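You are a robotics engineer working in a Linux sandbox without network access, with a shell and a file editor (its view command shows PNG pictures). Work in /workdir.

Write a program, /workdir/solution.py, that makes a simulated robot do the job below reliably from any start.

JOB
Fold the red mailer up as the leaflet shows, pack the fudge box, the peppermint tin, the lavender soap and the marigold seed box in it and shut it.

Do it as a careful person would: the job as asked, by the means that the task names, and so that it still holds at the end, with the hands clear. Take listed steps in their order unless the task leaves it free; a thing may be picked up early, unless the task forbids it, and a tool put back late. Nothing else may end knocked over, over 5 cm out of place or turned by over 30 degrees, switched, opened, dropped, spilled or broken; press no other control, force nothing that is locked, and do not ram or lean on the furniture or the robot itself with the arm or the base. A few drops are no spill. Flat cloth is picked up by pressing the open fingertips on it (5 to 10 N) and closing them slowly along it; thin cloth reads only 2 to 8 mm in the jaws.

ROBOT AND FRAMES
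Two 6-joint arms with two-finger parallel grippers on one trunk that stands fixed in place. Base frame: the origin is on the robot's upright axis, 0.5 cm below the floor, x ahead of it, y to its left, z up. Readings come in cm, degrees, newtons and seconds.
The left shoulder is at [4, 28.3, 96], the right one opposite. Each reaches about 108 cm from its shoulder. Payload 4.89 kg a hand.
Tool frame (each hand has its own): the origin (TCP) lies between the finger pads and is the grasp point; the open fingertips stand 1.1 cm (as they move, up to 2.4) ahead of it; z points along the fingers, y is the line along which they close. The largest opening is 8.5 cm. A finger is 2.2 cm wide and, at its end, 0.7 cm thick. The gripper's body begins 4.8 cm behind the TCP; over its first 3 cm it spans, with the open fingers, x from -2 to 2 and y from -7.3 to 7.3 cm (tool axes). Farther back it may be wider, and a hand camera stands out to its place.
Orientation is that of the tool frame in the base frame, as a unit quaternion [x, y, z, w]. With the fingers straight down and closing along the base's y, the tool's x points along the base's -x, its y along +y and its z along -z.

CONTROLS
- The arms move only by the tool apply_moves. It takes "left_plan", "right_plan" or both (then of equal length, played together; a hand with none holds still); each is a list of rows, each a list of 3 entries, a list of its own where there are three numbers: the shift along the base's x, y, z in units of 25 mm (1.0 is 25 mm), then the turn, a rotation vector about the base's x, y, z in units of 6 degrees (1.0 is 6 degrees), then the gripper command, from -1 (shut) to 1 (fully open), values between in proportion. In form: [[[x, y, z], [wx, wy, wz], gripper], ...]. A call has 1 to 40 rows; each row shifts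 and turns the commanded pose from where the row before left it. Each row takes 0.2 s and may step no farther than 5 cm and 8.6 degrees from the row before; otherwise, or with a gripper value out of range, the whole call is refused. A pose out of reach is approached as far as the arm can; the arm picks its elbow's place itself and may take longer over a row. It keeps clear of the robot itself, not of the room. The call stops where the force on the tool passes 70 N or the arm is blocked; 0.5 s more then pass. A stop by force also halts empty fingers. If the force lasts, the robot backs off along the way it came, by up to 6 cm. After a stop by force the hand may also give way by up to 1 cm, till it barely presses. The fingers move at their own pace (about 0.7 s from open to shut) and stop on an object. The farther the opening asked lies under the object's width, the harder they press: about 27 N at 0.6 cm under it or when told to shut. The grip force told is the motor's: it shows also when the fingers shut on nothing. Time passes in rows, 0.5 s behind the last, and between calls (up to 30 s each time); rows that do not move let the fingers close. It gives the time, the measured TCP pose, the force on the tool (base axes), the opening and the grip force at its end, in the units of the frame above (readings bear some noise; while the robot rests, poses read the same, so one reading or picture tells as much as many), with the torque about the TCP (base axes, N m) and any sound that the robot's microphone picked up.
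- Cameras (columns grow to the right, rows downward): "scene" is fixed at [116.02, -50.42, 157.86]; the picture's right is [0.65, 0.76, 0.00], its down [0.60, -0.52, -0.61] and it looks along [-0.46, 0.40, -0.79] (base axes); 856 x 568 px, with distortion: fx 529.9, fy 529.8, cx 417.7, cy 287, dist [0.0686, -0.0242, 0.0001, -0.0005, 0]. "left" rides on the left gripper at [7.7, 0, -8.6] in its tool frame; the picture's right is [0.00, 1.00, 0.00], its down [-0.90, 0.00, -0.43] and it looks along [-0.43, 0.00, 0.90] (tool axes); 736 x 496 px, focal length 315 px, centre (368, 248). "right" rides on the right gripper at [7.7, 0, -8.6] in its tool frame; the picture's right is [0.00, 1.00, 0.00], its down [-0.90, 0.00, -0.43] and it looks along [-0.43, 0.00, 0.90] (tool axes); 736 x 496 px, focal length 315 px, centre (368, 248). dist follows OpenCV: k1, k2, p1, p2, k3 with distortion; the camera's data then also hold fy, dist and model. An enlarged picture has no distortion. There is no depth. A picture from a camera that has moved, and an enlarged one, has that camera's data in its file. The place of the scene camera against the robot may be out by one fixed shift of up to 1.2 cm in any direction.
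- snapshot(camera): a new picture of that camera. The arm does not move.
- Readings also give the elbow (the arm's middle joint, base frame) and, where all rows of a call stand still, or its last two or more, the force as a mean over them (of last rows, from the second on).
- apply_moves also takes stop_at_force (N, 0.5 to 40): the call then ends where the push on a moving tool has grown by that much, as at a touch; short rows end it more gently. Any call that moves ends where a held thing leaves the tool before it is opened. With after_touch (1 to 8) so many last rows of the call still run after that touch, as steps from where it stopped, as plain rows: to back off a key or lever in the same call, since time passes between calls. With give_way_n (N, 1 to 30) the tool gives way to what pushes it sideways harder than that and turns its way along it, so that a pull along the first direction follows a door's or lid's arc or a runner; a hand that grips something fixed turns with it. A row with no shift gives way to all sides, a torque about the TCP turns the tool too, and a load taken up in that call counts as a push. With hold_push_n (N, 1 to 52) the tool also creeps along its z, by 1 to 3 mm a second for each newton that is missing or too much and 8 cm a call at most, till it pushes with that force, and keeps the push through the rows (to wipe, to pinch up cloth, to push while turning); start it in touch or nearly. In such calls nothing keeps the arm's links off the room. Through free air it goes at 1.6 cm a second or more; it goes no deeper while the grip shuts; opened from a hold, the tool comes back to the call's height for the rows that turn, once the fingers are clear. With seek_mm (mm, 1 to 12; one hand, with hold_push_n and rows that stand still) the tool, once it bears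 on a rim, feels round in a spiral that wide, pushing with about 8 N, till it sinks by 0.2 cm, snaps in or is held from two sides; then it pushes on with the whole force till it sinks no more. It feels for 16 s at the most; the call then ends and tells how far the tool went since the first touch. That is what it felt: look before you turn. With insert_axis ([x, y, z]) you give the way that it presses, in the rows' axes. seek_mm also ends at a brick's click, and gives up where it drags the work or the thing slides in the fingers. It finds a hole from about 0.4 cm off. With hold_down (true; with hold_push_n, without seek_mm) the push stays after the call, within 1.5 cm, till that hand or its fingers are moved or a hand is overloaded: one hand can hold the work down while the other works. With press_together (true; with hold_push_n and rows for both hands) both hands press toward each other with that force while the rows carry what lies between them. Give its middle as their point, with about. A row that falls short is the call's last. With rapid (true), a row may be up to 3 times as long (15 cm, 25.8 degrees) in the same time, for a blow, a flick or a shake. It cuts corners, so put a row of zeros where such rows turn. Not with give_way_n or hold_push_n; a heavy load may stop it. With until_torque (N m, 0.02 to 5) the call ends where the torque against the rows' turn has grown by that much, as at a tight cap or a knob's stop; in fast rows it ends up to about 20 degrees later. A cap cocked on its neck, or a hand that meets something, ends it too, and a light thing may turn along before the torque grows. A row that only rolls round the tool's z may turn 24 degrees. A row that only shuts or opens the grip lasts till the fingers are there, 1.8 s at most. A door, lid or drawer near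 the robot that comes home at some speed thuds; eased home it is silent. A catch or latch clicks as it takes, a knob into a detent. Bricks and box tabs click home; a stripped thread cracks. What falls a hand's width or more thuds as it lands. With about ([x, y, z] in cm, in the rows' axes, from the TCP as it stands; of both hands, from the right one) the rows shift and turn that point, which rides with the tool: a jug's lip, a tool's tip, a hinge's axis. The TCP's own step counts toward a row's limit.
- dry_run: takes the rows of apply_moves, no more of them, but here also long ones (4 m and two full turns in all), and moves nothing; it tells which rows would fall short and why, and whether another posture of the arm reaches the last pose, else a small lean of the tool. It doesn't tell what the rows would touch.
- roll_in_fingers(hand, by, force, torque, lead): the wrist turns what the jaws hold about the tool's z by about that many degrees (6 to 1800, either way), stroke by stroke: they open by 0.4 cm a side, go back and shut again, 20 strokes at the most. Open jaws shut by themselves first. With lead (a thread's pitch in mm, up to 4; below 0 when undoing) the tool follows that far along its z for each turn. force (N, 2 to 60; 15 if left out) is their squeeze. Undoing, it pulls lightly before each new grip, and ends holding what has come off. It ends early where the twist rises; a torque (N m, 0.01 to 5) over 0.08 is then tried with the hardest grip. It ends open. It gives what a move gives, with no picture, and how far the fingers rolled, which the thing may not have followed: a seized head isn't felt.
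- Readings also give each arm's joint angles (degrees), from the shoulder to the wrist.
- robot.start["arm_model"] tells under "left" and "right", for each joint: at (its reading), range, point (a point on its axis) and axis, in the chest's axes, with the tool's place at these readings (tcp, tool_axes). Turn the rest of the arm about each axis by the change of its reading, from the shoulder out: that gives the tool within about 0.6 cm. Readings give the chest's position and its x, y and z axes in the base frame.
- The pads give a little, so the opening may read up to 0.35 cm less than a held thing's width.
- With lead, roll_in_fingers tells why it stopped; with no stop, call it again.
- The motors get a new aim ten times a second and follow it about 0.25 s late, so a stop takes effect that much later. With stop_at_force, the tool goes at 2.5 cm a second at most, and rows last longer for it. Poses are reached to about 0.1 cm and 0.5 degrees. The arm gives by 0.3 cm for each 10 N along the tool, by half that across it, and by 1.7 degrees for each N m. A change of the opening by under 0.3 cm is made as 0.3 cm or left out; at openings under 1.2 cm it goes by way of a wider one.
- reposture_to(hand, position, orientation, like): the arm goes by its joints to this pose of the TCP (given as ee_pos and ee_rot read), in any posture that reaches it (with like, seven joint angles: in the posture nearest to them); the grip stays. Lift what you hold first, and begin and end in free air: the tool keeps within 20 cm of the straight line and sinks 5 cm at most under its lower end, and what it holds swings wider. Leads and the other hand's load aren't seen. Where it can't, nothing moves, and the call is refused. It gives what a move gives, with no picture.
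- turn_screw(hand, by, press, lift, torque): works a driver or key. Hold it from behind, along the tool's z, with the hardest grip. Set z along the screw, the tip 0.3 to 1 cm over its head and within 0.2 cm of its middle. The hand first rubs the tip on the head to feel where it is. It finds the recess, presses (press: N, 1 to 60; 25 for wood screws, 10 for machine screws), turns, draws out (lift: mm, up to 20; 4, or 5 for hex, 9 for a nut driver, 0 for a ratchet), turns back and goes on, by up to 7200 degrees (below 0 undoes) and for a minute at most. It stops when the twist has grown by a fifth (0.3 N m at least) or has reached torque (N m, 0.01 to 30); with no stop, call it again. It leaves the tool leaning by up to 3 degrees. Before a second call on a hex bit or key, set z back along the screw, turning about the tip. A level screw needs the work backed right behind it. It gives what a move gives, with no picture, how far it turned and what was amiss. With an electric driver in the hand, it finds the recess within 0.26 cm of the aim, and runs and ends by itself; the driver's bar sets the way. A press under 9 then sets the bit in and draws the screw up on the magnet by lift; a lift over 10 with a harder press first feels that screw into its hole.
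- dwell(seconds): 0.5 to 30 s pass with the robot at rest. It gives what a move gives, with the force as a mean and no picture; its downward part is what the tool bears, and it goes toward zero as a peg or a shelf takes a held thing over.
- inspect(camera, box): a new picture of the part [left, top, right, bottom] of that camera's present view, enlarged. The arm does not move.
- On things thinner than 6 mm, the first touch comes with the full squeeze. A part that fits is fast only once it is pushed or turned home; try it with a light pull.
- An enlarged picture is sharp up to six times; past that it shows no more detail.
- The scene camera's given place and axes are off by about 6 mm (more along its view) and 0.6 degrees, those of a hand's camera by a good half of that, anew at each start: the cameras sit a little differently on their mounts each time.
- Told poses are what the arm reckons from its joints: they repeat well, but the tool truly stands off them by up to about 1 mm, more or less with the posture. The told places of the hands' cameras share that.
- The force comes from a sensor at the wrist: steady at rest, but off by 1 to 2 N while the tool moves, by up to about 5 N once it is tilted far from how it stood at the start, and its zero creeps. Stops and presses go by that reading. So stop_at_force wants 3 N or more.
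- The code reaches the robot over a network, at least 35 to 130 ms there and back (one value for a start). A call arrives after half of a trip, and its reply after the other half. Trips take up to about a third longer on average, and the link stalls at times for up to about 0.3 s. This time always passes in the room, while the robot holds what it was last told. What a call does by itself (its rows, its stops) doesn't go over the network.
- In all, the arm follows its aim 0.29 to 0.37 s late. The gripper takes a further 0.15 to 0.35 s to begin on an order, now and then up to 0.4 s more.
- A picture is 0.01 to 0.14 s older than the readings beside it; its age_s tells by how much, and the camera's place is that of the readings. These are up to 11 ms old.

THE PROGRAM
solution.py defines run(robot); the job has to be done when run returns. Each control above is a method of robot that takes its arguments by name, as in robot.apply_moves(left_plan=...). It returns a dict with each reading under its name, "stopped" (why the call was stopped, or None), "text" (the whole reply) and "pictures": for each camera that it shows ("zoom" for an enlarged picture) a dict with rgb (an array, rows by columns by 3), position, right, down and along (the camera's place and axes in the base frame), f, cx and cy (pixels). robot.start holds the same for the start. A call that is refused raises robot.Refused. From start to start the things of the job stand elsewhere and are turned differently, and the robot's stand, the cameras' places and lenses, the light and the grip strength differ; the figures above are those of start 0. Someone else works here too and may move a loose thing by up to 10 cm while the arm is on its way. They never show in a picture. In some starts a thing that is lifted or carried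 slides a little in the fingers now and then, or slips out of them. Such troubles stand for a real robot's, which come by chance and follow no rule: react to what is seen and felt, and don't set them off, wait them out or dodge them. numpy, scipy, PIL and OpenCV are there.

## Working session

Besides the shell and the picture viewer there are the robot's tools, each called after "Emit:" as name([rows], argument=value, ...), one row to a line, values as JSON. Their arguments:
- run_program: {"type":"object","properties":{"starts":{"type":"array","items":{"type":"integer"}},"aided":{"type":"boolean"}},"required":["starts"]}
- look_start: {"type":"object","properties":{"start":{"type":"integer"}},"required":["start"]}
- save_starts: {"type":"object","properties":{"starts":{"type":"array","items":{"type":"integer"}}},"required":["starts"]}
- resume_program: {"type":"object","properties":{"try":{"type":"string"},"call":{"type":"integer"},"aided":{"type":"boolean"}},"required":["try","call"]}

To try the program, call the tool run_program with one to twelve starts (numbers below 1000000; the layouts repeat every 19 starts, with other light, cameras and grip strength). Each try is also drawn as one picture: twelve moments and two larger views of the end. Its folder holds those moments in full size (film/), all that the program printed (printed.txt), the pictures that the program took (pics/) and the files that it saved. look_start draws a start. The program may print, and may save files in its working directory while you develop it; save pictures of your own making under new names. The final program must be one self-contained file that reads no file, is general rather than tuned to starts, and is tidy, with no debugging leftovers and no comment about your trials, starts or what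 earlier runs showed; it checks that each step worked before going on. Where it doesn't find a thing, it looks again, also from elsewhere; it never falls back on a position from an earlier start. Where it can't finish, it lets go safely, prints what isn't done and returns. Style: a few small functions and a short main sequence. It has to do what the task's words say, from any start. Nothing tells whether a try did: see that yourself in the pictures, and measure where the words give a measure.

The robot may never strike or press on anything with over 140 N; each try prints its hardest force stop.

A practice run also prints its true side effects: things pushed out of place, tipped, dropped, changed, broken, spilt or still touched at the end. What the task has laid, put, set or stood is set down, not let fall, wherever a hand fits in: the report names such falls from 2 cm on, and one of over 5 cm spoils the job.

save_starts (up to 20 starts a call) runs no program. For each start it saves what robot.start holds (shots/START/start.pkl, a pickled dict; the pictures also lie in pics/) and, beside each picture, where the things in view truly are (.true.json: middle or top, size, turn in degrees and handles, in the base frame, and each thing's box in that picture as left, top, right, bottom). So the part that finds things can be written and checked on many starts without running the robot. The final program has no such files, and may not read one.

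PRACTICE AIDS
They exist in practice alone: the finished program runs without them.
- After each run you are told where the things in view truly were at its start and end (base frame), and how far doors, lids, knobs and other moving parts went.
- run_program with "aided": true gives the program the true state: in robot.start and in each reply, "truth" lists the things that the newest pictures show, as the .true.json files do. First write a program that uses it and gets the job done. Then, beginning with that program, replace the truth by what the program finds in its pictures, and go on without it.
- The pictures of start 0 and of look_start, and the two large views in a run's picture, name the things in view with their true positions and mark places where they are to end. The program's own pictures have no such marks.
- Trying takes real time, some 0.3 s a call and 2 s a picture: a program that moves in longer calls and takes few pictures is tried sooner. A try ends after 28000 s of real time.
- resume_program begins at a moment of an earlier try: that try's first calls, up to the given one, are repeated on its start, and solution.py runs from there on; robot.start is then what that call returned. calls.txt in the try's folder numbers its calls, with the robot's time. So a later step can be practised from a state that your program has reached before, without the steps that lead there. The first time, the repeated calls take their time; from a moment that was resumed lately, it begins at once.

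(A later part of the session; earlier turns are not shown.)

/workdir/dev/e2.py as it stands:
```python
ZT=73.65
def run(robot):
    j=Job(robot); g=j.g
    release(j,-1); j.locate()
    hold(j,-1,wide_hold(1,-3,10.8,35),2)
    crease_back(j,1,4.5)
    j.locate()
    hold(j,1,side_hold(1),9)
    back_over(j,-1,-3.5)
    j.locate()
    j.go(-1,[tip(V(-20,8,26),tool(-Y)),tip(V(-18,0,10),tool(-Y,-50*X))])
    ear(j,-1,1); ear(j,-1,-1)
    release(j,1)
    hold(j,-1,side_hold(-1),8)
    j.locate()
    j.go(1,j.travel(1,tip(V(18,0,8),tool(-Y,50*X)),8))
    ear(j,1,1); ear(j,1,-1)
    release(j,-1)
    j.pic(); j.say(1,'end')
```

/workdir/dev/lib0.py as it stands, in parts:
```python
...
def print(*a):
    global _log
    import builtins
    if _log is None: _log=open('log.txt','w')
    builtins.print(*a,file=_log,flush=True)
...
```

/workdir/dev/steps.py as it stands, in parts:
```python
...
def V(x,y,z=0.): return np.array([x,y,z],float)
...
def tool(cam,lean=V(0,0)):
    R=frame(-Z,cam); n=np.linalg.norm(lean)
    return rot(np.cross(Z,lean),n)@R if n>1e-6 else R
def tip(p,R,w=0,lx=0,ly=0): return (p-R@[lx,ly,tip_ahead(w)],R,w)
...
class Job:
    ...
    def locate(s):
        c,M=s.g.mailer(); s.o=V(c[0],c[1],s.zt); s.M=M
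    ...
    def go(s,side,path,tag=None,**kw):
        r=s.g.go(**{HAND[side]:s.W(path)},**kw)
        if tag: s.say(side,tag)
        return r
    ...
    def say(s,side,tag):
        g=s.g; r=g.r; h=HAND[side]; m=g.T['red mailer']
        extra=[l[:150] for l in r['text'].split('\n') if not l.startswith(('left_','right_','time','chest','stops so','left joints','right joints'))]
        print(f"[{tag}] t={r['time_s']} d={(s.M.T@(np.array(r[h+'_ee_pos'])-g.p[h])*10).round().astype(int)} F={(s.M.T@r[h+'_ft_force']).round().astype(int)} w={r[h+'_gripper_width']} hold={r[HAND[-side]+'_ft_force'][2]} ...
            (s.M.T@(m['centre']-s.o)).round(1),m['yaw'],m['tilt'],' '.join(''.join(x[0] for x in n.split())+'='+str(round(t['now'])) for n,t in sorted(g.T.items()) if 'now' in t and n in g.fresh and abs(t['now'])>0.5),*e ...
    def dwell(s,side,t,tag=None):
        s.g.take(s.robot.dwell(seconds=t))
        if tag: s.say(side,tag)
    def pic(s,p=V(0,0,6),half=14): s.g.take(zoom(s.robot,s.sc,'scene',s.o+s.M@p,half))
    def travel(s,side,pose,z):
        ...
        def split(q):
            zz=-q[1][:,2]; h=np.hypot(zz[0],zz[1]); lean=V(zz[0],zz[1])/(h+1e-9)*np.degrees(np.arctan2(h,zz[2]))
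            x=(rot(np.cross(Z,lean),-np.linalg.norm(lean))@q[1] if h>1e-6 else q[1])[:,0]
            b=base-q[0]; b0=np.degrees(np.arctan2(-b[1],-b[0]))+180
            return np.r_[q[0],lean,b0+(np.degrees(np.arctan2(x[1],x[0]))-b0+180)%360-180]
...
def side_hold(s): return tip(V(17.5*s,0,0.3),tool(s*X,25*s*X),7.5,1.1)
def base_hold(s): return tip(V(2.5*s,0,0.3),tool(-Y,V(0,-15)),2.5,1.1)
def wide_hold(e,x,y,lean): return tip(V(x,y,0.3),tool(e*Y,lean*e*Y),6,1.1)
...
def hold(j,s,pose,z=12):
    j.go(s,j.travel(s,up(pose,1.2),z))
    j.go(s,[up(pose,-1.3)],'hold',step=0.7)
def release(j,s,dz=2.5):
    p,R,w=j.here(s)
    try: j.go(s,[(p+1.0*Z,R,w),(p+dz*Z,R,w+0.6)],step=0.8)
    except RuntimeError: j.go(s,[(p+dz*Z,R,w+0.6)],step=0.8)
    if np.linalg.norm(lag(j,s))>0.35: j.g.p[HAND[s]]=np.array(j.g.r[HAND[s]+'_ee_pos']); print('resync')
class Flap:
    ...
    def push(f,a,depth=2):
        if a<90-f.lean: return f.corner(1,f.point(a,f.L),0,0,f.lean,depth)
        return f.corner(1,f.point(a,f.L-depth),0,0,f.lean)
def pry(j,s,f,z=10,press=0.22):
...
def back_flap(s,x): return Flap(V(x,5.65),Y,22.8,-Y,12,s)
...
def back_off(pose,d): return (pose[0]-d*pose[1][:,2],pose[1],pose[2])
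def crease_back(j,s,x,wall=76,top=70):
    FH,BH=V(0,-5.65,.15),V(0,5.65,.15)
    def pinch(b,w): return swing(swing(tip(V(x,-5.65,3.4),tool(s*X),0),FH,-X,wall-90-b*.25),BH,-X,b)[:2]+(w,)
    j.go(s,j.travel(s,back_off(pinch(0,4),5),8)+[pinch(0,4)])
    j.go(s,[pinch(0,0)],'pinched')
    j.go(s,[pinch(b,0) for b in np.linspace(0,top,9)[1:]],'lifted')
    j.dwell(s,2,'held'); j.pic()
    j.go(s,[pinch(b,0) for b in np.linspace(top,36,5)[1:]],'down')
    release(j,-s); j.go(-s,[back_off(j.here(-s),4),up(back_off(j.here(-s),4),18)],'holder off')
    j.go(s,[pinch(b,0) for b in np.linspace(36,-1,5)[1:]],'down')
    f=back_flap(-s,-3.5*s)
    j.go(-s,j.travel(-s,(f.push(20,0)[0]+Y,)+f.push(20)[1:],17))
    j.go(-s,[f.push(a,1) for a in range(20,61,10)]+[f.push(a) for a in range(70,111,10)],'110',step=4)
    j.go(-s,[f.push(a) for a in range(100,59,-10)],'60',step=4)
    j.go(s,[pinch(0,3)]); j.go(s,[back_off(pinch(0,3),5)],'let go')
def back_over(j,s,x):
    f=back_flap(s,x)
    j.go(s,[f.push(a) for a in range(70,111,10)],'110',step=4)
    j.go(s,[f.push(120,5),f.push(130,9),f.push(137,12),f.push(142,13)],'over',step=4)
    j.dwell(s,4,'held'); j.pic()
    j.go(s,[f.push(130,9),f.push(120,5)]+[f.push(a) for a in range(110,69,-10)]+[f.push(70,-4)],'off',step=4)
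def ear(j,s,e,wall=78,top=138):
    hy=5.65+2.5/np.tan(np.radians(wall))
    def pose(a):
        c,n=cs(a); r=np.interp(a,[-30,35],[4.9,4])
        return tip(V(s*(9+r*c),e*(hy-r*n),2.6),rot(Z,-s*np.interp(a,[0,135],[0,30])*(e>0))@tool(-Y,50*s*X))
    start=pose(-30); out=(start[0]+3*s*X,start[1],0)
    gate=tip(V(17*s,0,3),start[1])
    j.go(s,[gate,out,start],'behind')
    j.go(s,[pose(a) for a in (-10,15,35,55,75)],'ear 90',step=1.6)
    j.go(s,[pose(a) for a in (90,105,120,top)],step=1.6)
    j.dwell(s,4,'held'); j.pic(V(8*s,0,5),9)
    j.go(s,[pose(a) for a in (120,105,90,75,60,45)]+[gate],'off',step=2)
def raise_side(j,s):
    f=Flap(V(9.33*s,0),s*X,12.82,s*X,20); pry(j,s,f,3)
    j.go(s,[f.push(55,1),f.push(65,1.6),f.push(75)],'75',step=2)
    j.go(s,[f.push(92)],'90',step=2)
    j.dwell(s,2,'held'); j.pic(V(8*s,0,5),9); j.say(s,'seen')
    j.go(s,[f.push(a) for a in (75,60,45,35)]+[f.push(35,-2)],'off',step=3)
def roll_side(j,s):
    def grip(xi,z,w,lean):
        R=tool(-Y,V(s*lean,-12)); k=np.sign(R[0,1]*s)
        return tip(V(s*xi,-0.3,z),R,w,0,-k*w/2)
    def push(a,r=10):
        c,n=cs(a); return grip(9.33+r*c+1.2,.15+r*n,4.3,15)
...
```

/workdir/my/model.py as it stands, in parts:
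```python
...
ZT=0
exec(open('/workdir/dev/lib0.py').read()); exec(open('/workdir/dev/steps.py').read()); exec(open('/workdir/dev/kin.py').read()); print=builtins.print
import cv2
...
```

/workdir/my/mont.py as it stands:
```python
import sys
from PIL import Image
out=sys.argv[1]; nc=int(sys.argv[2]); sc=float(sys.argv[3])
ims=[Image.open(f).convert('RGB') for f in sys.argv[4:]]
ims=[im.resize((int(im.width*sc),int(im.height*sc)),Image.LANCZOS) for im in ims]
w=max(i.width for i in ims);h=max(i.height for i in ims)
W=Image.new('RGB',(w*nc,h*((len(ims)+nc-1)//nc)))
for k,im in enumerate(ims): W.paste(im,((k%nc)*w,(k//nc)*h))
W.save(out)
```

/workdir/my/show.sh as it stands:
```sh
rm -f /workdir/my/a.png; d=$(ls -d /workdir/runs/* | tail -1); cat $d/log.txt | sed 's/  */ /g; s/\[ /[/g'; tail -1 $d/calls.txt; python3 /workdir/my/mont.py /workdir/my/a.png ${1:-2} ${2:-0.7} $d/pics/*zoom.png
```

```bash
cd /workdir && sh my/show.sh 4 0.42
```

```text
resync
[hold] t=40.8 d=[0 1 12] F=[-1 -6 30] w=6.07 hold=-0.6 [0.1 0. 0.1] -65.0 0 fw=75
[pinched] t=46.7 d=[0 0 0] F=[0 0 0] w=0.3 hold=29.7 [0.1 0. 0.1] -65.0 0 fw=76
[lifted] t=49.1 d=[1 -1 0] F=[2 -3 -1] w=0.3 hold=29.7 [0.2 3.7 5.5] -65.0 69 bw=68 fw=60 l=2
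[held] t=51.7 d=[1 0 0] F=[2 -3 -1] w=0.3 hold=29.4 [0.2 3.8 5.4] -65.0 69 bw=68 fw=59 l=1
[down] t=53.4 d=[0 1 0] F=[3 2 -1] w=0.3 hold=30.1 [0.1 1.2 3.4] -65.0 35 bw=35 fw=67 low=1 l=1 row=1
[holder off] t=57.3 d=[0 0 1] F=[2 -1 0] w=6.55 hold=0.0 [0.1 1.2 3.4] -65.0 35 bw=35 fw=68 low=1 row=1
[down] t=58.9 d=[1 1 2] F=[0 -1 8] w=0.3 hold=-0.6 [0.2 0.2 0.1] -65.0 0 bw=29 fw=74 low=1
[110] t=68.3 d=[-1 1 2] F=[1 0 1] w=2.0 hold=7.9 [0.2 -0.1 1.8] -65.0 17 bw=89 fw=92 l=9 row=2 tf=2
[60] t=70.1 d=[0 2 1] F=[1 0 0] w=2.0 hold=7.7 [0.2 0.2 0.5] -65.0 4 bw=53 fw=79 l=3 rbe=1 row=1 tf=2
[let go] t=72.9 d=[0 1 0] F=[0 -1 0] w=3.0 hold=0.6 [0.6 -2.7 2.6] -65.0 7 bw=56 fw=76 l=3 rbe=1 row=1 tf=2
[hold] t=77.1 d=[0 2 11] F=[-5 -5 27] w=7.62 hold=0.5 [0.4 -0.3 0.1] -62.0 0 fw=75 l=1 rbe=1 riw=1 tf=1
[110] t=80.0 d=[-1 2 1] F=[0 0 0] w=2.0 hold=26.8 [0.4 -0.3 0.1] -62.0 0 bw=36 fw=75 l=1 rbe=1 riw=1
[over] t=82.0 d=[0 2 1] F=[0 0 -1] w=2.0 hold=27.5 [0.4 -0.3 0.1] -62.0 0 bw=36 fw=75 rbe=1 riw=1
[held] t=86.6 d=[0 2 1] F=[0 0 0] w=2.0 hold=27.2 [0.4 -0.3 0.1] -63.0 0 bw=36 fw=75 rbe=1 riw=1
[off] t=89.9 d=[-1 2 1] F=[0 0 0] w=2.0 hold=26.6 [0.4 -0.3 0.1] -63.0 0 bw=36 fw=75 l=1 rbe=1 riw=1 rwt=-1 tf=1
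[behind] t=95.6 d=[-4 4 3] F=[-16 4 -1] w=0.0 hold=24.6 [0.6 0.3 0.1] -63.0 0 lbe=1 rbe=1 riw=1 rwt=-1
[ear 90] t=98.8 d=[0 2 1] F=[-3 1 -4] w=0.0 hold=18.5 [2.4 -2. 0.1] -57.0 0 rbe=1
[held] t=105.0 d=[0 2 1] F=[-4 0 -3] w=0.0 hold=18.6 [2.4 -2. 0.1] -57.0 0 bw=29 rbe=1
[off] t=107.9 d=[1 2 1] F=[-3 0 -4] w=0.0 hold=18.6 [2.4 -2. 0.1] -57.0 0 rbe=1
[behind] t=109.7 d=[0 2 1] F=[-2 0 -4] w=0.0 hold=18.4 [2.4 -2. 0.1] -57.0 0 rbe=1
[ear 90] t=111.9 d=[0 1 1] F=[-3 0 -5] w=0.0 hold=18.6 [2.4 -2. 0.1] -57.0 0 rbe=1
[held] t=118.0 d=[-1 2 1] F=[-3 1 -4] w=0.0 hold=18.5 [2.4 -2. 0.1] -57.0 0 rbe=1
[off] t=120.9 d=[0 2 1] F=[-2 0 -4] w=0.0 hold=18.6 [2.4 -2. 0.1] -57.0 0 rbe=1
[hold] t=128.2 d=[1 3 10] F=[-2 0 20] w=7.62 hold=-0.9 [2.1 -1.1 0.1] -56.0 0 rbe=1
[behind] t=134.2 d=[1 1 1] F=[-4 -1 -1] w=0.0 hold=17.4 [-0.2 0.4 0.1] -56.0 0 rbe=1
[ear 90] t=136.4 d=[0 0 1] F=[-4 -1 -2] w=0.0 hold=17.3 [-0.2 0.4 0.1] -56.0 0 rfe=-1
[held] t=142.6 d=[0 0 0] F=[-3 -1 -2] w=0.0 hold=17.2 [-0.2 0.4 0.1] -56.0 0 bw=29 fw=73 rfe=-1
[off] t=145.4 d=[0 0 1] F=[-4 -1 -1] w=0.0 hold=16.8 [-0.2 0.4 0.1] -56.0 0 rfe=-1
[behind] t=147.2 d=[0 0 1] F=[-3 -1 -1] w=0.0 hold=17.7 [-0.2 0.4 0.1] -56.0 0 rfe=-1
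[ear 90] t=149.4 d=[0 0 1] F=[-4 -1 -1] w=0.0 hold=17.5 [-0.4 3.9 0.1] -46.0 0 fw=73 rfe=2
[held] t=155.6 d=[0 0 1] F=[-4 -1 -1] w=0.0 hold=17.6 [-1.3 4.3 0.1] -45.0 0 fw=73 rfe=1
[off] t=158.4 d=[-1 0 1] F=[-4 -1 -1] w=0.0 hold=18.0 [-1.3 4.3 0.1] -45.0 0 rfe=1
[end] t=160.0 d=[0 1 1] F=[-4 -1 0] w=0.0 hold=-2.1 [-1.4 4. 0.1] -45.0 0 rfe=1
68 160.1 s inspect
```

View /workdir/my/a.png

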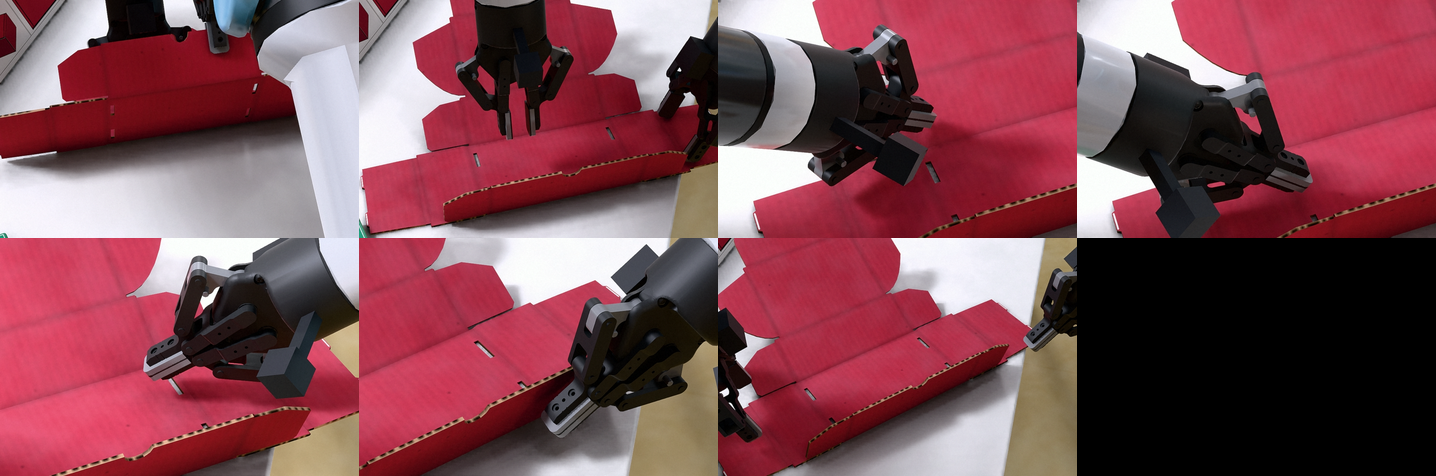

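```bash
cd /workdir && python3 - <<'EOF'
s=open('/workdir/dev/steps.py').read()
a=s.index("    f=back_flap(-s,-3.5*s)"); b=s.index("    j.go(s,[f.push(120,5),f.push(130,9),f.push(137")
s=s[:a]+'''    hold(j,-s,side_hold(-s),14)
    j.go(s,[pinch(0,3)]); j.go(s,[back_off(pinch(0,3),5)],'let go')
def back_over(j,s,x):
    f=back_flap(s,x)
    j.go(s,j.travel(s,(f.push(18,0)[0]+Y,)+f.push(18)[1:],17))
    j.go(s,[f.push(a,1) for a in range(20,61,10)]+[f.push(a) for a in range(70,111,10)],'110',step=4)
'''+s[b:]
s=s.replace("np.linspace(36,-1,5)","np.linspace(36,0,5)")
s=s.replace("[gate,out,start],'behind')","[gate,out,start])").replace("75)],'ear 90',step","75)],step")
s=s.replace("and abs(t['now'])>0.5),*extra)","and abs(t['now'])>2.5),*extra)\n        if np.linalg.norm((m['centre']-s.o)[:2])>1.5 and m['tilt']<20: raise RuntimeError('moved')")
open('/workdir/dev/steps.py','w').write(s)
s=open('/workdir/dev/e2.py').read()
s=s.replace("    back_over(j,-1,-3.5)","    release(j,-1)\n    back_over(j,-1,-3.5)").replace("    release(j,1)\n    hold(j,-1,side_hold(-1),8)","    hold(j,-1,side_hold(-1),5)\n    release(j,1)")
open('/workdir/dev/e2.py','w').write(s)
EOF
cat dev/lib0.py dev/steps.py dev/e2.py > solution.py; python3 my/fake.py 57 -2 -65
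```

```text
calls 56
```

Emit:
resume_program(try="012_start55", call=12, aided=true)

```text
start 55: the program ran to its end; ended at 163 s after 57 calls; force stops 0; side effects: none; picture: runs/017_start55/film.png
truly, at the start (base frame, cm): red mailer middle [54.5, 0.7, 73.8], turned -109.0 degrees; fudge box middle [34.1, -12.2, 74.6], turned 161.0 degrees; red mailer inside top [54.8, 0.6, 74.0], turned -109.0 degrees; peppermint tin middle [37.5, 14.6, 74.5], turned 40.0 degrees; lavender soap middle [94.4, 14.3, 74.7], turned -48.0 degrees; marigold seed box middle [105.2, -10.5, 74.5], turned 95.0 degrees; mailer leaflet middle [72.0, 36.1, 86.9], turned -4.0 degrees; red mailer left inner wall middle [60.8, 19.0, 73.8], turned to 0.0 degrees (shut 90.0, open 0.0); red mailer left wall top middle [59.7, 15.8, 73.8], turned to 0.0 degrees (shut 90.0, open 0.0); red mailer right inner wall middle [48.1, -17.7, 73.8], turned to -0.0 degrees (shut 90.0, open 0.0); red mailer left outer wall middle [58.6, 12.5, 73.8], turned to -0.0 degrees (shut 90.0, open 0.0); red mailer left front ear middle [50.0, 14.4, 73.8], turned to -0.0 degrees (shut 90.0, open 0.0); red mailer right back ear middle [58.9, -13.0, 73.8], turned to 0.0 degrees (shut 90.0, open 0.0); red mailer right wall top middle [49.2, -14.4, 73.8], turned to -0.0 degrees (shut 90.0, open 0.0); red mailer right lid wing middle [67.5, -15.0, 73.8], turned to 0.0 degrees (shut 90.0, open 0.0); red mailer right outer wall middle [50.4, -11.1, 73.8], turned to -0.0 degrees (shut 90.0, open 0.0)
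truly, at the end (base frame, cm): red mailer middle [57.8, -1.9, 73.8], turned -66.0 degrees; fudge box middle [31.3, -6.9, 74.6], turned 159.0 degrees; red mailer inside top [58.2, -1.8, 74.0], turned -66.0 degrees; peppermint tin middle [37.5, 14.6, 74.5], turned 40.0 degrees; lavender soap middle [94.4, 14.3, 74.7], turned -48.0 degrees; marigold seed box middle [105.2, -10.5, 74.5], turned 95.0 degrees; red mailer left wall top middle [51.3, 12.7, 73.8], turned to -0.4 degrees (shut 90.0, open 0.0); red mailer left inner wall middle [49.9, 15.8, 73.8], turned to 0.3 degrees (shut 90.0, open 0.0); red mailer right inner wall middle [65.7, -19.7, 73.8], turned to 0.3 degrees (shut 90.0, open 0.0); red mailer right wall top middle [64.3, -16.5, 73.8], turned to -0.3 degrees (shut 90.0, open 0.0); red mailer left outer wall middle [52.7, 9.5, 73.8], turned to 0.0 degrees (shut 90.0, open 0.0); red mailer right outer wall middle [62.9, -13.4, 73.8], turned to 0.0 degrees (shut 90.0, open 0.0); red mailer left back ear middle [58.0, 8.3, 77.5], turned to 83.8 degrees (shut 90.0, open 0.0); red mailer left front ear middle [50.1, 4.6, 77.5], turned to 85.8 degrees (shut 90.0, open 0.0); red mailer right back ear middle [65.6, -8.7, 77.5], turned to 82.7 degrees (shut 90.0, open 0.0); red mailer right front ear middle [57.5, -12.1, 77.5], turned to 86.9 degrees (shut 90.0, open 0.0)
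truly, parts that move: red mailer left inner wall turns from 90 (shut) to 0 (open) degrees: 0 at the start, 0 to 0.5 on the way, 0.3 at the end; red mailer left wall top turns from 90 (shut) to 0 (open) degrees: 0 at the start, -0.4 to 0 on the way, -0.4 at the end; red mailer right inner wall turns from 90 (shut) to 0 (open) degrees: -0 at the start, -0 to 0.3 on the way, 0.3 at the end; red mailer left outer wall turns from 90 (shut) to 0 (open) degrees: -0 at the start, -0.4 to 1.1 on the way, 0 at the end; red mailer left front ear turns from 90 (shut) to 0 (open) degrees: -0 at the start, -0 to 148.6 on the way, 85.8 at the end; red mailer right back ear turns from 90 (shut) to 0 (open) degrees: 0 at the start, -4.6 to 145.1 on the way, 82.7 at the end; red mailer right wall top turns from 90 (shut) to 0 (open) degrees: -0 at the start, -0.3 to -0 on the way, -0.3 at the end; red mailer right lid wing turns from 90 (shut) to 0 (open) degrees: 0 at the start, 0 to 0.1 on the way, 0.1 at the end
```

```bash
cd /workdir && sh my/show.sh 4 0.42 | tail -n +7
```

```text
[holder off] t=57.2 d=[0 0 0] F=[2 -2 0] w=6.7 hold=0.2 [0.1 1.2 3.5] -65.0 36 bw=35 fw=67
[down] t=58.8 d=[0 1 0] F=[0 0 1] w=0.3 hold=-0.3 [0.2 0.1 0.1] -65.0 0 bw=30 fw=76
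[hold] t=65.2 d=[0 1 12] F=[0 -3 27] w=7.7 hold=-0.1 [0.1 0.2 0.1] -65.0 0 bw=30 fw=76
[let go] t=68.1 d=[0 1 0] F=[0 0 0] w=3.0 hold=26.6 [0.1 0.2 0.1] -65.0 0 fw=75
[hold] t=72.3 d=[0 2 11] F=[-6 -5 24] w=7.7 hold=26.2 [0. 0. 0.1] -65.0 0 
[110] t=82.7 d=[0 0 1] F=[1 1 0] w=1.96 hold=24.8 [0.1 0. 0.1] -65.0 0 bw=103 l=9
[over] t=84.7 d=[0 0 3] F=[0 -1 6] w=1.96 hold=24.9 [0.1 0.3 0.1] -66.0 0 bw=137 fw=75 l=12
[held] t=89.3 d=[0 1 2] F=[0 0 4] w=1.96 hold=24.3 [0.1 0.3 0.1] -66.0 0 bw=138 fw=75 l=10 rbe=-5
[off] t=92.6 d=[0 0 1] F=[1 -1 0] w=1.96 hold=23.9 [0.1 0.3 0.1] -66.0 0 bw=77 fw=75
[held] t=107.5 d=[-1 0 1] F=[-4 0 -3] w=0.0 hold=23.4 [0. 0. 0.1] -66.0 0 bw=70 lbe=145
[off] t=110.3 d=[-1 1 1] F=[-3 0 -4] w=0.0 hold=24.0 [0. 0. 0.1] -66.0 0 lbe=84
[held] t=120.5 d=[-1 1 2] F=[-4 1 -4] w=0.0 hold=24.0 [0. 0.1 0.1] -66.0 0 fw=69 lbe=84 lfe=148
[off] t=123.4 d=[-1 1 1] F=[-2 0 -4] w=0.0 hold=23.7 [0. 0.1 0.1] -66.0 0 lbe=84 lfe=86
[hold] t=128.7 d=[-1 1 12] F=[-3 -3 26] w=7.62 hold=22.9 [0. 0.1 0.1] -66.0 0 lbe=84 lfe=86
[held] t=145.4 d=[1 0 1] F=[-2 -1 -1] w=0.0 hold=27.3 [0. 0. 0.1] -66.0 0 bw=70 lbe=84 lfe=86 rbe=144
[off] t=148.3 d=[0 0 1] F=[-4 -1 -2] w=0.0 hold=27.4 [0. 0. 0.1] -66.0 0 lbe=84 lfe=86 rbe=83
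[held] t=158.4 d=[1 0 1] F=[-3 0 0] w=0.0 hold=26.9 [-0.1 0.1 0.1] -66.0 0 fw=69 lbe=84 lfe=86 rbe=83 rfe=150
[off] t=161.3 d=[1 0 1] F=[-4 -2 -1] w=0.0 hold=26.9 [-0.1 0.1 0.1] -66.0 0 lbe=84 lfe=86 rbe=83 rfe=87
[end] t=162.9 d=[1 1 0] F=[-4 -2 -1] w=0.0 hold=-2.2 [-0.1 0. 0.1] -66.0 0 lbe=84 lfe=86 rbe=83 rfe=87
69 163.0 s inspect
```

View /workdir/my/a.png

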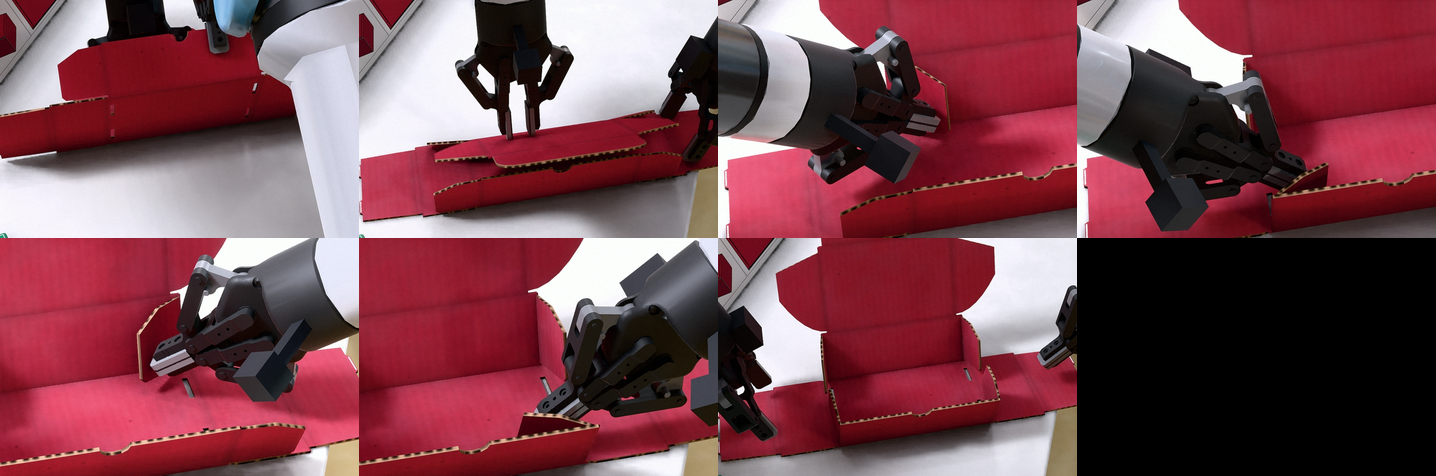

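```bash
cd /workdir && python3 - <<'EOF'
s=open('/workdir/dev/steps.py').read()
s=s.replace("tip(V(2.5*s,0,0.3),tool(-Y,V(0,-15)),2.5,1.1)","tip(V(3*s,-0.5,0.3),tool(-Y,V(0,-20)),2.5,1.1)")
s=s.replace("R=tool(-Y,V(s*lean,-12))","R=tool(-Y,V(s*lean,0))")
s=s.replace("f.push(137,12),f.push(142,13)]","f.push(136,13),f.push(140,15.5)]")
open('/workdir/dev/steps.py','w').write(s)
EOF
cat > dev/e3.py <<'EOF'
ZT=73.65
def run(robot):
    j=Job(robot); g=j.g
    hold(j,-1,base_hold(-1),9)
    j.locate()
    raise_side(j,1)
    roll_side(j,1)
    j.pic(); j.say(1,'end')
EOF
cat dev/lib0.py dev/steps.py dev/e3.py > solution.py; python3 my/fake.py 57 -2 -65
```

```text
17 ['run:216', 'roll_side:207'] gap 1.3 (18, 19) reach 29.0 q6 13 q5 15 q4 127 129 low 5.8
19 ['run:216', 'roll_side:207'] gap 1.0 (18, 20) reach 29.4 q6 12 q5 13 q4 130 131 low 5.8
20 ['run:216', 'roll_side:207'] gap 1.0 (18, 21) reach 29.5 q6 9 q5 6 q4 133 133 low 5.8
22 ['run:216', 'roll_side:207'] gap -0.1 (8, 7) reach 29.5 q6 7 q5 0 q4 135 135 low 5.8
23 ['run:216', 'roll_side:207'] gap 0.1 (8, 7) reach 29.5 q6 7 q5 0 q4 135 135 low 5.8
24 ['run:216', 'roll_side:207'] gap 0.1 (8, 7) reach 29.5 q6 7 q5 0 q4 135 135 low 5.8
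26 ['run:216', 'roll_side:209'] gap 0.1 (8, 7) reach 28.1 q6 7 q5 0 q4 126 135 low 5.8
calls 27
```

Emit:
resume_program(try="017_start55", call=68, aided=true)

```text
start 55: the program crashed; ended at 208 s after 23 calls; force stops 0; side effects: gift box is still touched; gift box right roll is still touched; gift box right inner is still touched; picture: runs/018_start55/film.png
truly, at the start (base frame, cm): red mailer middle [54.5, 0.7, 73.8], turned -109.0 degrees; fudge box middle [34.1, -12.2, 74.6], turned 161.0 degrees; red mailer inside top [54.8, 0.6, 74.0], turned -109.0 degrees; peppermint tin middle [37.5, 14.6, 74.5], turned 40.0 degrees; lavender soap middle [94.4, 14.3, 74.7], turned -48.0 degrees; marigold seed box middle [105.2, -10.5, 74.5], turned 95.0 degrees; mailer leaflet middle [72.0, 36.1, 86.9], turned -4.0 degrees; red mailer left inner wall middle [60.8, 19.0, 73.8], turned to 0.0 degrees (shut 90.0, open 0.0); red mailer left wall top middle [59.7, 15.8, 73.8], turned to 0.0 degrees (shut 90.0, open 0.0); red mailer right inner wall middle [48.1, -17.7, 73.8], turned to -0.0 degrees (shut 90.0, open 0.0); red mailer left outer wall middle [58.6, 12.5, 73.8], turned to -0.0 degrees (shut 90.0, open 0.0); red mailer left front ear middle [50.0, 14.4, 73.8], turned to -0.0 degrees (shut 90.0, open 0.0); red mailer right back ear middle [58.9, -13.0, 73.8], turned to 0.0 degrees (shut 90.0, open 0.0); red mailer right wall top middle [49.2, -14.4, 73.8], turned to -0.0 degrees (shut 90.0, open 0.0); red mailer right lid wing middle [67.5, -15.0, 73.8], turned to 0.0 degrees (shut 90.0, open 0.0); red mailer right outer wall middle [50.4, -11.1, 73.8], turned to -0.0 degrees (shut 90.0, open 0.0)
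truly, at the end (base frame, cm): red mailer middle [57.8, -1.9, 73.8], turned -66.0 degrees; fudge box middle [31.3, -6.9, 74.6], turned 159.0 degrees; red mailer inside top [58.2, -1.7, 74.0], turned -66.0 degrees; peppermint tin middle [37.5, 14.6, 74.5], turned 40.0 degrees; red mailer right wall top middle [61.1, -9.3, 80.2], turned to 54.8 degrees (shut 90.0, open 0.0); red mailer right inner wall middle [60.0, -6.9, 82.3], turned to -11.0 degrees (shut 90.0, open 0.0); red mailer right outer wall middle [61.4, -10.0, 77.0], turned to 97.8 degrees (shut 90.0, open 0.0); red mailer right front ear middle [56.8, -11.0, 77.4], turned to 116.6 degrees (shut 90.0, open 0.0); red mailer right back ear middle [65.3, -7.2, 77.4], turned to 117.0 degrees (shut 90.0, open 0.0); red mailer front wall middle [51.6, -4.7, 76.7], turned to 68.4 degrees (shut 90.0, open 0.0); red mailer left front ear middle [50.0, 4.7, 77.5], turned to 85.8 degrees (shut 90.0, open 0.0); red mailer back wall middle [64.0, 0.9, 76.8], turned to 68.8 degrees (shut 90.0, open 0.0); red mailer left back ear middle [58.0, 8.4, 77.5], turned to 83.7 degrees (shut 90.0, open 0.0); red mailer left outer wall middle [52.7, 9.5, 73.8], turned to 0.0 degrees (shut 90.0, open 0.0); red mailer right lid wing middle [71.1, -7.5, 84.9], turned to 0.1 degrees (shut 90.0, open 0.0); red mailer left wall top middle [51.3, 12.7, 73.8], turned to -0.4 degrees (shut 90.0, open 0.0)
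truly, parts that move: red mailer left inner wall turns from 90 (shut) to 0 (open) degrees: 0 at the start, 0 to 0.5 on the way, 0.3 at the end; red mailer left wall top turns from 90 (shut) to 0 (open) degrees: 0 at the start, -0.4 to 0 on the way, -0.4 at the end; red mailer right inner wall turns from 90 (shut) to 0 (open) degrees: -0 at the start, -11 to 12.8 on the way, -11 at the end; red mailer left outer wall turns from 90 (shut) to 0 (open) degrees: -0 at the start, -0.4 to 1.1 on the way, 0 at the end; red mailer left front ear turns from 90 (shut) to 0 (open) degrees: -0 at the start, -0 to 148.6 on the way, 85.8 at the end; red mailer right back ear turns from 90 (shut) to 0 (open) degrees: 0 at the start, -4.6 to 145.1 on the way, 117 at the end; red mailer right wall top turns from 90 (shut) to 0 (open) degrees: -0 at the start, -0.3 to 54.8 on the way, 54.8 at the end; red mailer right lid wing turns from 90 (shut) to 0 (open) degrees: 0 at the start, 0 to 0.1 on the way, 0.1 at the end
Traceback (most recent call last):
  File "solution.py", line 216, in run
    roll_side(j,1)
    ~~~~~~~~~^^^^^
  File "solution.py", line 207, in roll_side
    j.go(s,[grip(xi,z,w,lean)]*2,f'roll {xi} {z}',step=1)
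    ~~~~^^^^^^^^^^^^^^^^^^^^^^^^^^^^^^^^^^^^^^^^^^^^^^^^^
  File "solution.py", line 84, in go
    r=s.g.go(**{HAND[side]:s.W(path)},**kw)
  File "solution.py", line 45, in go
    if any(np.linalg.norm(s.p[h]-r[h+'_ee_pos'])>2.5 for h in plans) and k+40>=n: print(r['text']); raise RuntimeError('short')
                                                                                                    ^^^^^^^^^^^^^^^^^^^^^^^^^^^
RuntimeError: short
```

```bash
cd /workdir && sh my/show.sh 3 0.55
```

```text
[hold] t=169.9 d=[1 0 12] F=[-6 -2 25] w=2.55 hold=-0.6 [0.1 -0. 0.1] -66.0 0 bw=70 fw=69 lbe=84 lfe=86 rbe=83 rfe=87
[pry in] t=176.1 d=[5 -1 0] F=[11 0 1] w=2.0 hold=25.9 [-0.1 -0.1 0.1] -66.0 0 bw=70 fw=69 lbe=84 lfe=86 rbe=83 rfe=87
 edge -0.01 table -0.43 F [11.1 0.9 -0.1]
[roll] t=177.7 d=[2 0 1] F=[5 1 0] w=2.0 hold=25.9 [-0.1 -0.1 0.1] -66.0 0 bw=70 fw=69 lbe=84 lfe=86 rbe=83 rfe=87
[pried] t=180.8 d=[2 0 1] F=[1 0 -1] w=2.0 hold=25.7 [-0.1 0. 0.1] -66.0 0 bw=70 fw=69 lbe=84 lfe=86 rbe=83 rfe=87 riw=5 row=4 rwt=6
[45] t=183.0 d=[1 -1 0] F=[1 -1 0] w=2.0 hold=25.5 [-0.1 0. 0.1] -66.0 0 bw=70 fw=69 lbe=84 lfe=86 rbe=83 rfe=87 riw=12 row=32 rwt=13
[75] t=185.0 d=[0 -1 0] F=[0 0 0] w=2.0 hold=25.4 [-0.1 0. 0.1] -66.0 0 bw=70 fw=69 lbe=84 lfe=86 rfe=87 riw=7 row=68 rwt=8
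[90] t=186.2 d=[1 -1 0] F=[-1 -1 -1] w=2.0 hold=25.8 [-0.1 0. 0.1] -66.0 0 bw=70 fw=69 lbe=84 lfe=86 rfe=88 riw=6 row=86 rwt=7
[held] t=188.8 d=[0 0 0] F=[-1 -1 -1] w=2.0 hold=25.6 [-0.1 0. 0.1] -66.0 0 bw=70 fw=69 lbe=84 lfe=86 rfe=88 riw=6 row=87 rwt=6
[seen] t=188.8 d=[0 0 0] F=[-1 -1 -1] w=2.0 hold=25.6 [-0.1 0. 0.1] -66.0 0 bw=70 fw=69 lbe=84 lfe=86 rfe=88 riw=6 row=87 rwt=6
[off] t=191.4 d=[0 0 0] F=[-2 0 -1] w=2.0 hold=25.5 [-0.1 0. 0.1] -66.0 0 bw=70 fw=69 lbe=84 lfe=86 rbe=83 rfe=87
[at side] t=195.6 d=[0 0 0] F=[-1 0 0] w=4.29 hold=25.4 [-0.1 0. 0.1] -66.0 0 bw=70 fw=69 lbe=84 lfe=86 rbe=83 rfe=87 row=45
[up] t=197.8 d=[0 -1 0] F=[-1 0 0] w=4.29 hold=25.1 [-0.1 0. 0.1] -66.0 0 bw=70 fw=69 lbe=84 lfe=86 rbe=88 rfe=88 riw=3 row=86 rwt=4
[roll 8.5 9.8] t=199.3 d=[0 -1 0] F=[0 -1 1] w=4.29 hold=25.2 [-0.1 0. 0.1] -66.0 0 bw=70 fw=69 lbe=84 lfe=86 rbe=99 rfe=99 riw=7 row=94 rwt=9
[roll 6.8 8.8] t=200.7 d=[0 0 1] F=[0 -1 2] w=4.29 hold=25.3 [-0.1 0. 0.1] -66.0 0 bw=69 fw=69 lbe=84 lfe=86 rbe=109 rfe=109 riw=13 row=97 rwt=22
[roll 5.6 7] t=202.3 d=[-1 1 3] F=[-1 0 7] w=4.4 hold=25.5 [-0.1 0. 0.1] -66.0 0 bw=69 fw=68 lbe=84 lfe=86 rbe=110 rfe=110 riw=8 row=96 rwt=40
[roll 5.6 5.5] t=204.5 d=[1 0 9] F=[2 -5 22] w=4.37 hold=24.3 [-0.1 0. 0.1] -66.0 0 bw=69 fw=68 lbe=84 lfe=86 rbe=109 rfe=109 riw=8 row=96 rwt=41
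[roll 6.4 4.2] t=205.7 d=[2 1 19] F=[6 -8 43] w=3.48 hold=24.0 [-0.1 0. 0.1] -66.0 0 bw=69 fw=68 lbe=84 lfe=86 rbe=110 rfe=110 row=96 rwt=49
time_s: 207.7
left_ee_pos: [56.32, 0.76, 76.5]
left_ee_rot: [-0.203, 0.963, 0.035, 0.174]
left_ft_force: [-1.8, 7.0, 23.9]
left_torque: [-0.05, 0.11, -0.17]
left_gripper_width: 2.52
left_grasp_force: 0.0
left_joint angles: [33.7, 39.8, 0.0, 103.8, 154.9, 107.0, 55.8]
left_elbow: [28.2, 26.29, 128.7]
right_ee_pos: [61.24, -9.91, 81.79]
right_ee_rot: [-0.211, 0.977, 0.018, 0.002]
right_ft_force: [-7.4, -6.0, 55.9]
right_torque: [0.9, 0.63, 0.25]
right_gripper_width: 2.07
right_grasp_force: 3.3
right_joint angles: [17.2, 32.6, 0.0, 99.0, 132.0, 87.9, -7.1]
right_elbow: [27.61, -34.59, 131.81]
right joints allow a turn about the tool's z of: [180.0, -160.0]
chest position: [-0.16, 0.01, 96.01]
chest axes: [[1.0, 0.0, 0.0017], [0.0, 1.0, -0.0001], [-0.0017, 0.0001, 1.0]]
91 207.7 s apply_moves
```

View /workdir/my/a.png

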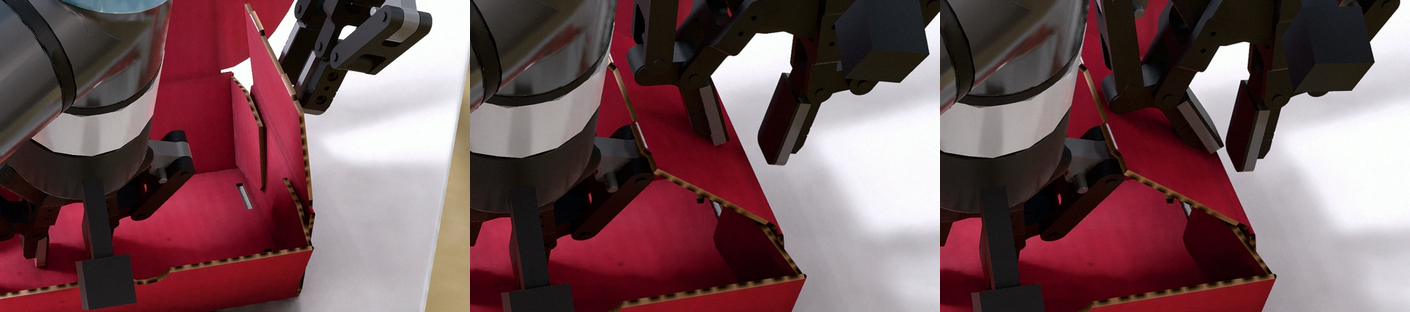

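```bash
cd /workdir && python3 - <<'EOF'
s=open('/workdir/dev/steps.py').read()
s=s.replace("tip(V(3*s,-0.5,0.3),tool(-Y,V(0,-20)),2.5,1.1)","tip(V(4*s,0,0.3),tool(s*X,15*s*X),2.5,1.1)")
s=s.replace("""' '.join(''.join(x[0] for x in n.split())+'='+str(round(t['now'])) for n,t in sorted(g.T.items()) if 'now' in t and n in g.fresh and abs(t['now'])>2.5),*extra)""","""s.news(),*extra)""")
s=s.replace("    def dwell(","""    def news(s):
        old=s.__dict__.setdefault('old',{}); out=[]
        for n,t in sorted(s.g.T.items()):
            if 'now' in t and abs(t['now']-old.get(n,0))>1.5: old[n]=t['now']; out.append(''.join(x[0] for x in n.split())+'='+str(round(t['now'])))
        return ' '.join(out)
    def dwell(""")
open('/workdir/dev/steps.py','w').write(s)
s=open('/workdir/dev/lib0.py').read()
s=s.replace("print(r['text']); raise","raise")
open('/workdir/dev/lib0.py','w').write(s)
EOF
cat > dev/wrap.py <<'EOF'
_run=run
def run(robot):
    try: _run(robot)
    except Exception as e:
        import traceback; print('EXC',repr(e),[f'{f.name}:{f.lineno}' for f in traceback.extract_tb(e.__traceback__)])
EOF
cat dev/lib0.py dev/steps.py dev/e3.py dev/wrap.py > solution.py; python3 my/fake.py 57 -2 -65
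```

```text
calls 27
```

Emit:
resume_program(try="017_start55", call=68, aided=true)

```text
start 55: the program ran to its end; ended at 206 s after 23 calls; force stops 0; side effects: gift box is still touched; gift box right side is still touched; gift box right inner is still touched; picture: runs/019_start55/film.png
truly, at the start (base frame, cm): red mailer middle [54.5, 0.7, 73.8], turned -109.0 degrees; fudge box middle [34.1, -12.2, 74.6], turned 161.0 degrees; red mailer inside top [54.8, 0.6, 74.0], turned -109.0 degrees; peppermint tin middle [37.5, 14.6, 74.5], turned 40.0 degrees; lavender soap middle [94.4, 14.3, 74.7], turned -48.0 degrees; marigold seed box middle [105.2, -10.5, 74.5], turned 95.0 degrees; mailer leaflet middle [72.0, 36.1, 86.9], turned -4.0 degrees; red mailer left inner wall middle [60.8, 19.0, 73.8], turned to 0.0 degrees (shut 90.0, open 0.0); red mailer left wall top middle [59.7, 15.8, 73.8], turned to 0.0 degrees (shut 90.0, open 0.0); red mailer right inner wall middle [48.1, -17.7, 73.8], turned to -0.0 degrees (shut 90.0, open 0.0); red mailer left outer wall middle [58.6, 12.5, 73.8], turned to -0.0 degrees (shut 90.0, open 0.0); red mailer left front ear middle [50.0, 14.4, 73.8], turned to -0.0 degrees (shut 90.0, open 0.0); red mailer right back ear middle [58.9, -13.0, 73.8], turned to 0.0 degrees (shut 90.0, open 0.0); red mailer right wall top middle [49.2, -14.4, 73.8], turned to -0.0 degrees (shut 90.0, open 0.0); red mailer right lid wing middle [67.5, -15.0, 73.8], turned to 0.0 degrees (shut 90.0, open 0.0); red mailer right outer wall middle [50.4, -11.1, 73.8], turned to -0.0 degrees (shut 90.0, open 0.0)
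truly, at the end (base frame, cm): red mailer middle [58.2, -2.2, 73.8], turned -66.0 degrees; fudge box middle [31.3, -6.9, 74.6], turned 159.0 degrees; red mailer inside top [58.6, -2.0, 74.0], turned -66.0 degrees; peppermint tin middle [37.5, 14.6, 74.5], turned 40.0 degrees; red mailer right wall top middle [61.7, -9.8, 80.4], turned to 14.3 degrees (shut 90.0, open 0.0); red mailer right inner wall middle [60.5, -7.3, 79.1], turned to 99.0 degrees (shut 90.0, open 0.0); red mailer right outer wall middle [61.9, -10.3, 77.0], turned to 97.3 degrees (shut 90.0, open 0.0); red mailer right front ear middle [57.4, -11.5, 77.5], turned to 109.3 degrees (shut 90.0, open 0.0); red mailer right back ear middle [65.8, -7.7, 77.5], turned to 109.3 degrees (shut 90.0, open 0.0); red mailer left front ear middle [50.3, 4.3, 77.6], turned to 85.8 degrees (shut 90.0, open 0.0); red mailer left back ear middle [58.5, 8.1, 77.6], turned to 83.7 degrees (shut 90.0, open 0.0); red mailer front wall middle [52.0, -5.0, 76.7], turned to 67.3 degrees (shut 90.0, open 0.0); red mailer back wall middle [64.5, 0.7, 76.7], turned to 67.3 degrees (shut 90.0, open 0.0); red mailer left outer wall middle [53.0, 9.2, 73.8], turned to 0.4 degrees (shut 90.0, open 0.0); red mailer right lid wing middle [71.8, -7.6, 84.8], turned to 0.1 degrees (shut 90.0, open 0.0); red mailer left wall top middle [51.6, 12.4, 73.9], turned to -0.4 degrees (shut 90.0, open 0.0)
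truly, parts that move: red mailer left inner wall turns from 90 (shut) to 0 (open) degrees: 0 at the start, 0 to 0.3 on the way, 0.3 at the end; red mailer left wall top turns from 90 (shut) to 0 (open) degrees: 0 at the start, -0.4 to 0 on the way, -0.4 at the end; red mailer right inner wall turns from 90 (shut) to 0 (open) degrees: -0 at the start, -0 to 99 on the way, 99 at the end; red mailer left outer wall turns from 90 (shut) to 0 (open) degrees: -0 at the start, -0 to 0.4 on the way, 0.4 at the end; red mailer left front ear turns from 90 (shut) to 0 (open) degrees: -0 at the start, -0 to 85.8 on the way, 85.8 at the end; red mailer right back ear turns from 90 (shut) to 0 (open) degrees: 0 at the start, 0 to 117.9 on the way, 109.3 at the end; red mailer right wall top turns from 90 (shut) to 0 (open) degrees: -0 at the start, -0.3 to 56.2 on the way, 14.3 at the end; red mailer right lid wing turns from 90 (shut) to 0 (open) degrees: 0 at the start, 0 to 0.1 on the way, 0.1 at the end
```

```bash
cd /workdir && sh my/show.sh 3 0.55
```

```text
[hold] t=167.3 d=[1 1 12] F=[-3 -5 25] w=2.55 hold=-0.9 [0.1 0.1 0.1] -66.0 0 bw=70 fw=69 lbe=84 lfe=86 rbe=83 rfe=87
[pry in] t=173.5 d=[4 0 1] F=[11 0 0] w=2.0 hold=26.3 [-0.2 0.1 0.1] -66.0 0 
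 edge -0.09 table -0.36 F [11. 0.6 -0.6]
[roll] t=175.1 d=[3 1 1] F=[5 1 0] w=2.0 hold=26.5 [-0.2 0.1 0.1] -66.0 0 row=2
[pried] t=178.5 d=[2 0 1] F=[1 0 0] w=2.0 hold=26.7 [-0.2 0.1 0.1] -66.0 0 riw=6 row=4 rwt=6
[45] t=180.7 d=[1 -1 0] F=[-1 1 -1] w=2.0 hold=26.0 [-0.2 0.1 0.1] -66.0 0 riw=11 row=33 rwt=12
[75] t=183.6 d=[1 1 0] F=[-1 -1 0] w=2.0 hold=26.5 [-0.2 0.1 0.1] -66.0 0 riw=6 row=69 rwt=7
[90] t=184.8 d=[1 0 0] F=[-1 0 0] w=2.0 hold=26.1 [-0.2 0.1 0.1] -66.0 0 row=86
[held] t=187.4 d=[1 0 0] F=[0 0 0] w=2.0 hold=26.2 [-0.2 0.1 0.1] -66.0 0 
[seen] t=187.4 d=[1 0 0] F=[0 0 0] w=2.0 hold=26.2 [-0.2 0.1 0.1] -66.0 0 
[off] t=190.0 d=[1 1 0] F=[-2 -1 0] w=2.0 hold=25.9 [-0.2 0.1 0.1] -66.0 0 riw=1 rwt=1
[at side] t=194.0 d=[1 0 0] F=[-1 -1 0] w=4.29 hold=25.8 [-0.2 0.1 0.1] -66.0 0 row=44
[up] t=196.2 d=[1 0 0] F=[-1 0 -1] w=4.29 hold=25.9 [-0.2 0.1 0.1] -66.0 0 rbe=88 riw=3 row=85 rwt=4
[roll 8.5 9.8] t=197.8 d=[1 0 0] F=[0 0 1] w=4.29 hold=26.0 [-0.2 0.1 0.1] -66.0 0 rbe=98 rfe=98 riw=7 row=93 rwt=8
[roll 6.8 8.8] t=199.2 d=[1 0 1] F=[0 -1 3] w=4.29 hold=26.1 [-0.2 0.1 0.1] -66.0 0 rbe=110 rfe=109 riw=13 row=97 rwt=21
[roll 5.6 7] t=200.8 d=[0 0 1] F=[-1 -1 3] w=4.33 hold=26.0 [-0.2 0.1 0.1] -66.0 0 rbe=118 rfe=118 rwt=56
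[roll 5.6 5.5] t=202.2 d=[0 0 4] F=[-1 -2 8] w=4.33 hold=25.8 [-0.2 0.1 0.1] -66.0 0 riw=50 row=99 rwt=50
[roll 6.4 4.2] t=204.1 d=[-4 1 15] F=[-13 -5 33] w=3.44 hold=22.7 [0.1 0.2 0.1] -66.0 0 riw=58 rwt=47
EXC RuntimeError('short') ['run:225', 'run:221', 'roll_side:212', 'go:84', 'go:45']
91 206.4 s apply_moves
```

View /workdir/my/a.png

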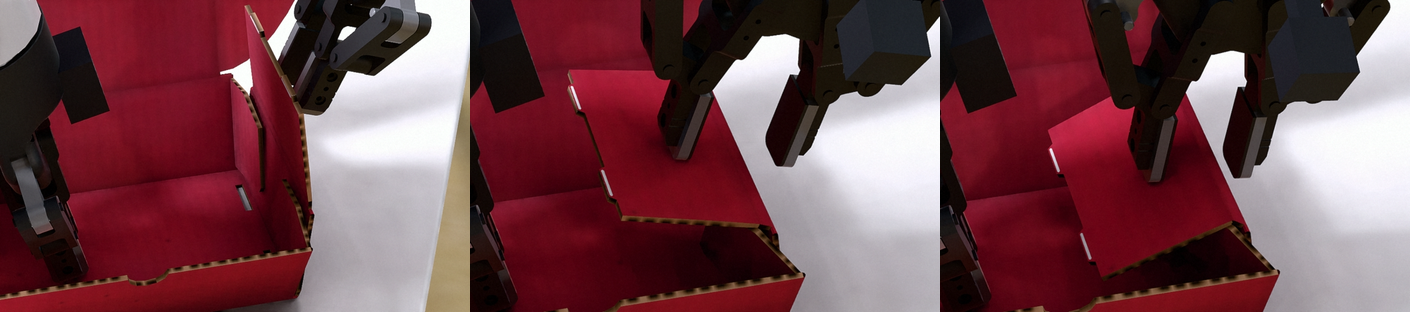

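```bash
cd /workdir && cat > dev/e3.py <<'EOF'
ZT=73.65
def run(robot):
    j=Job(robot); g=j.g; s=1
    f=Flap(V(3.5,-5.65),-Y,6.25,-Y,25); pry(j,s,f,press=.3)
    j.go(s,[f.push(55,1.2)]+[f.push(a,1.4) for a in (70,85,100,115,128,140)],'over',step=1.5)
    for a in (150,160,168): j.go(s,[f.push(a,1.4)],str(a))
    j.dwell(s,4,'held'); j.pic(V(0,-3,2),11)
    j.go(s,[f.push(a,1.4) for a in (150,135,120,100,80,66)]+[f.push(55,-2)],'off',step=2)
    j.dwell(s,4,'rest'); j.pic(V(0,-3,2),11)
EOF
cat dev/lib0.py dev/steps.py dev/e3.py dev/wrap.py > solution.py
```

```text
(no output)
```

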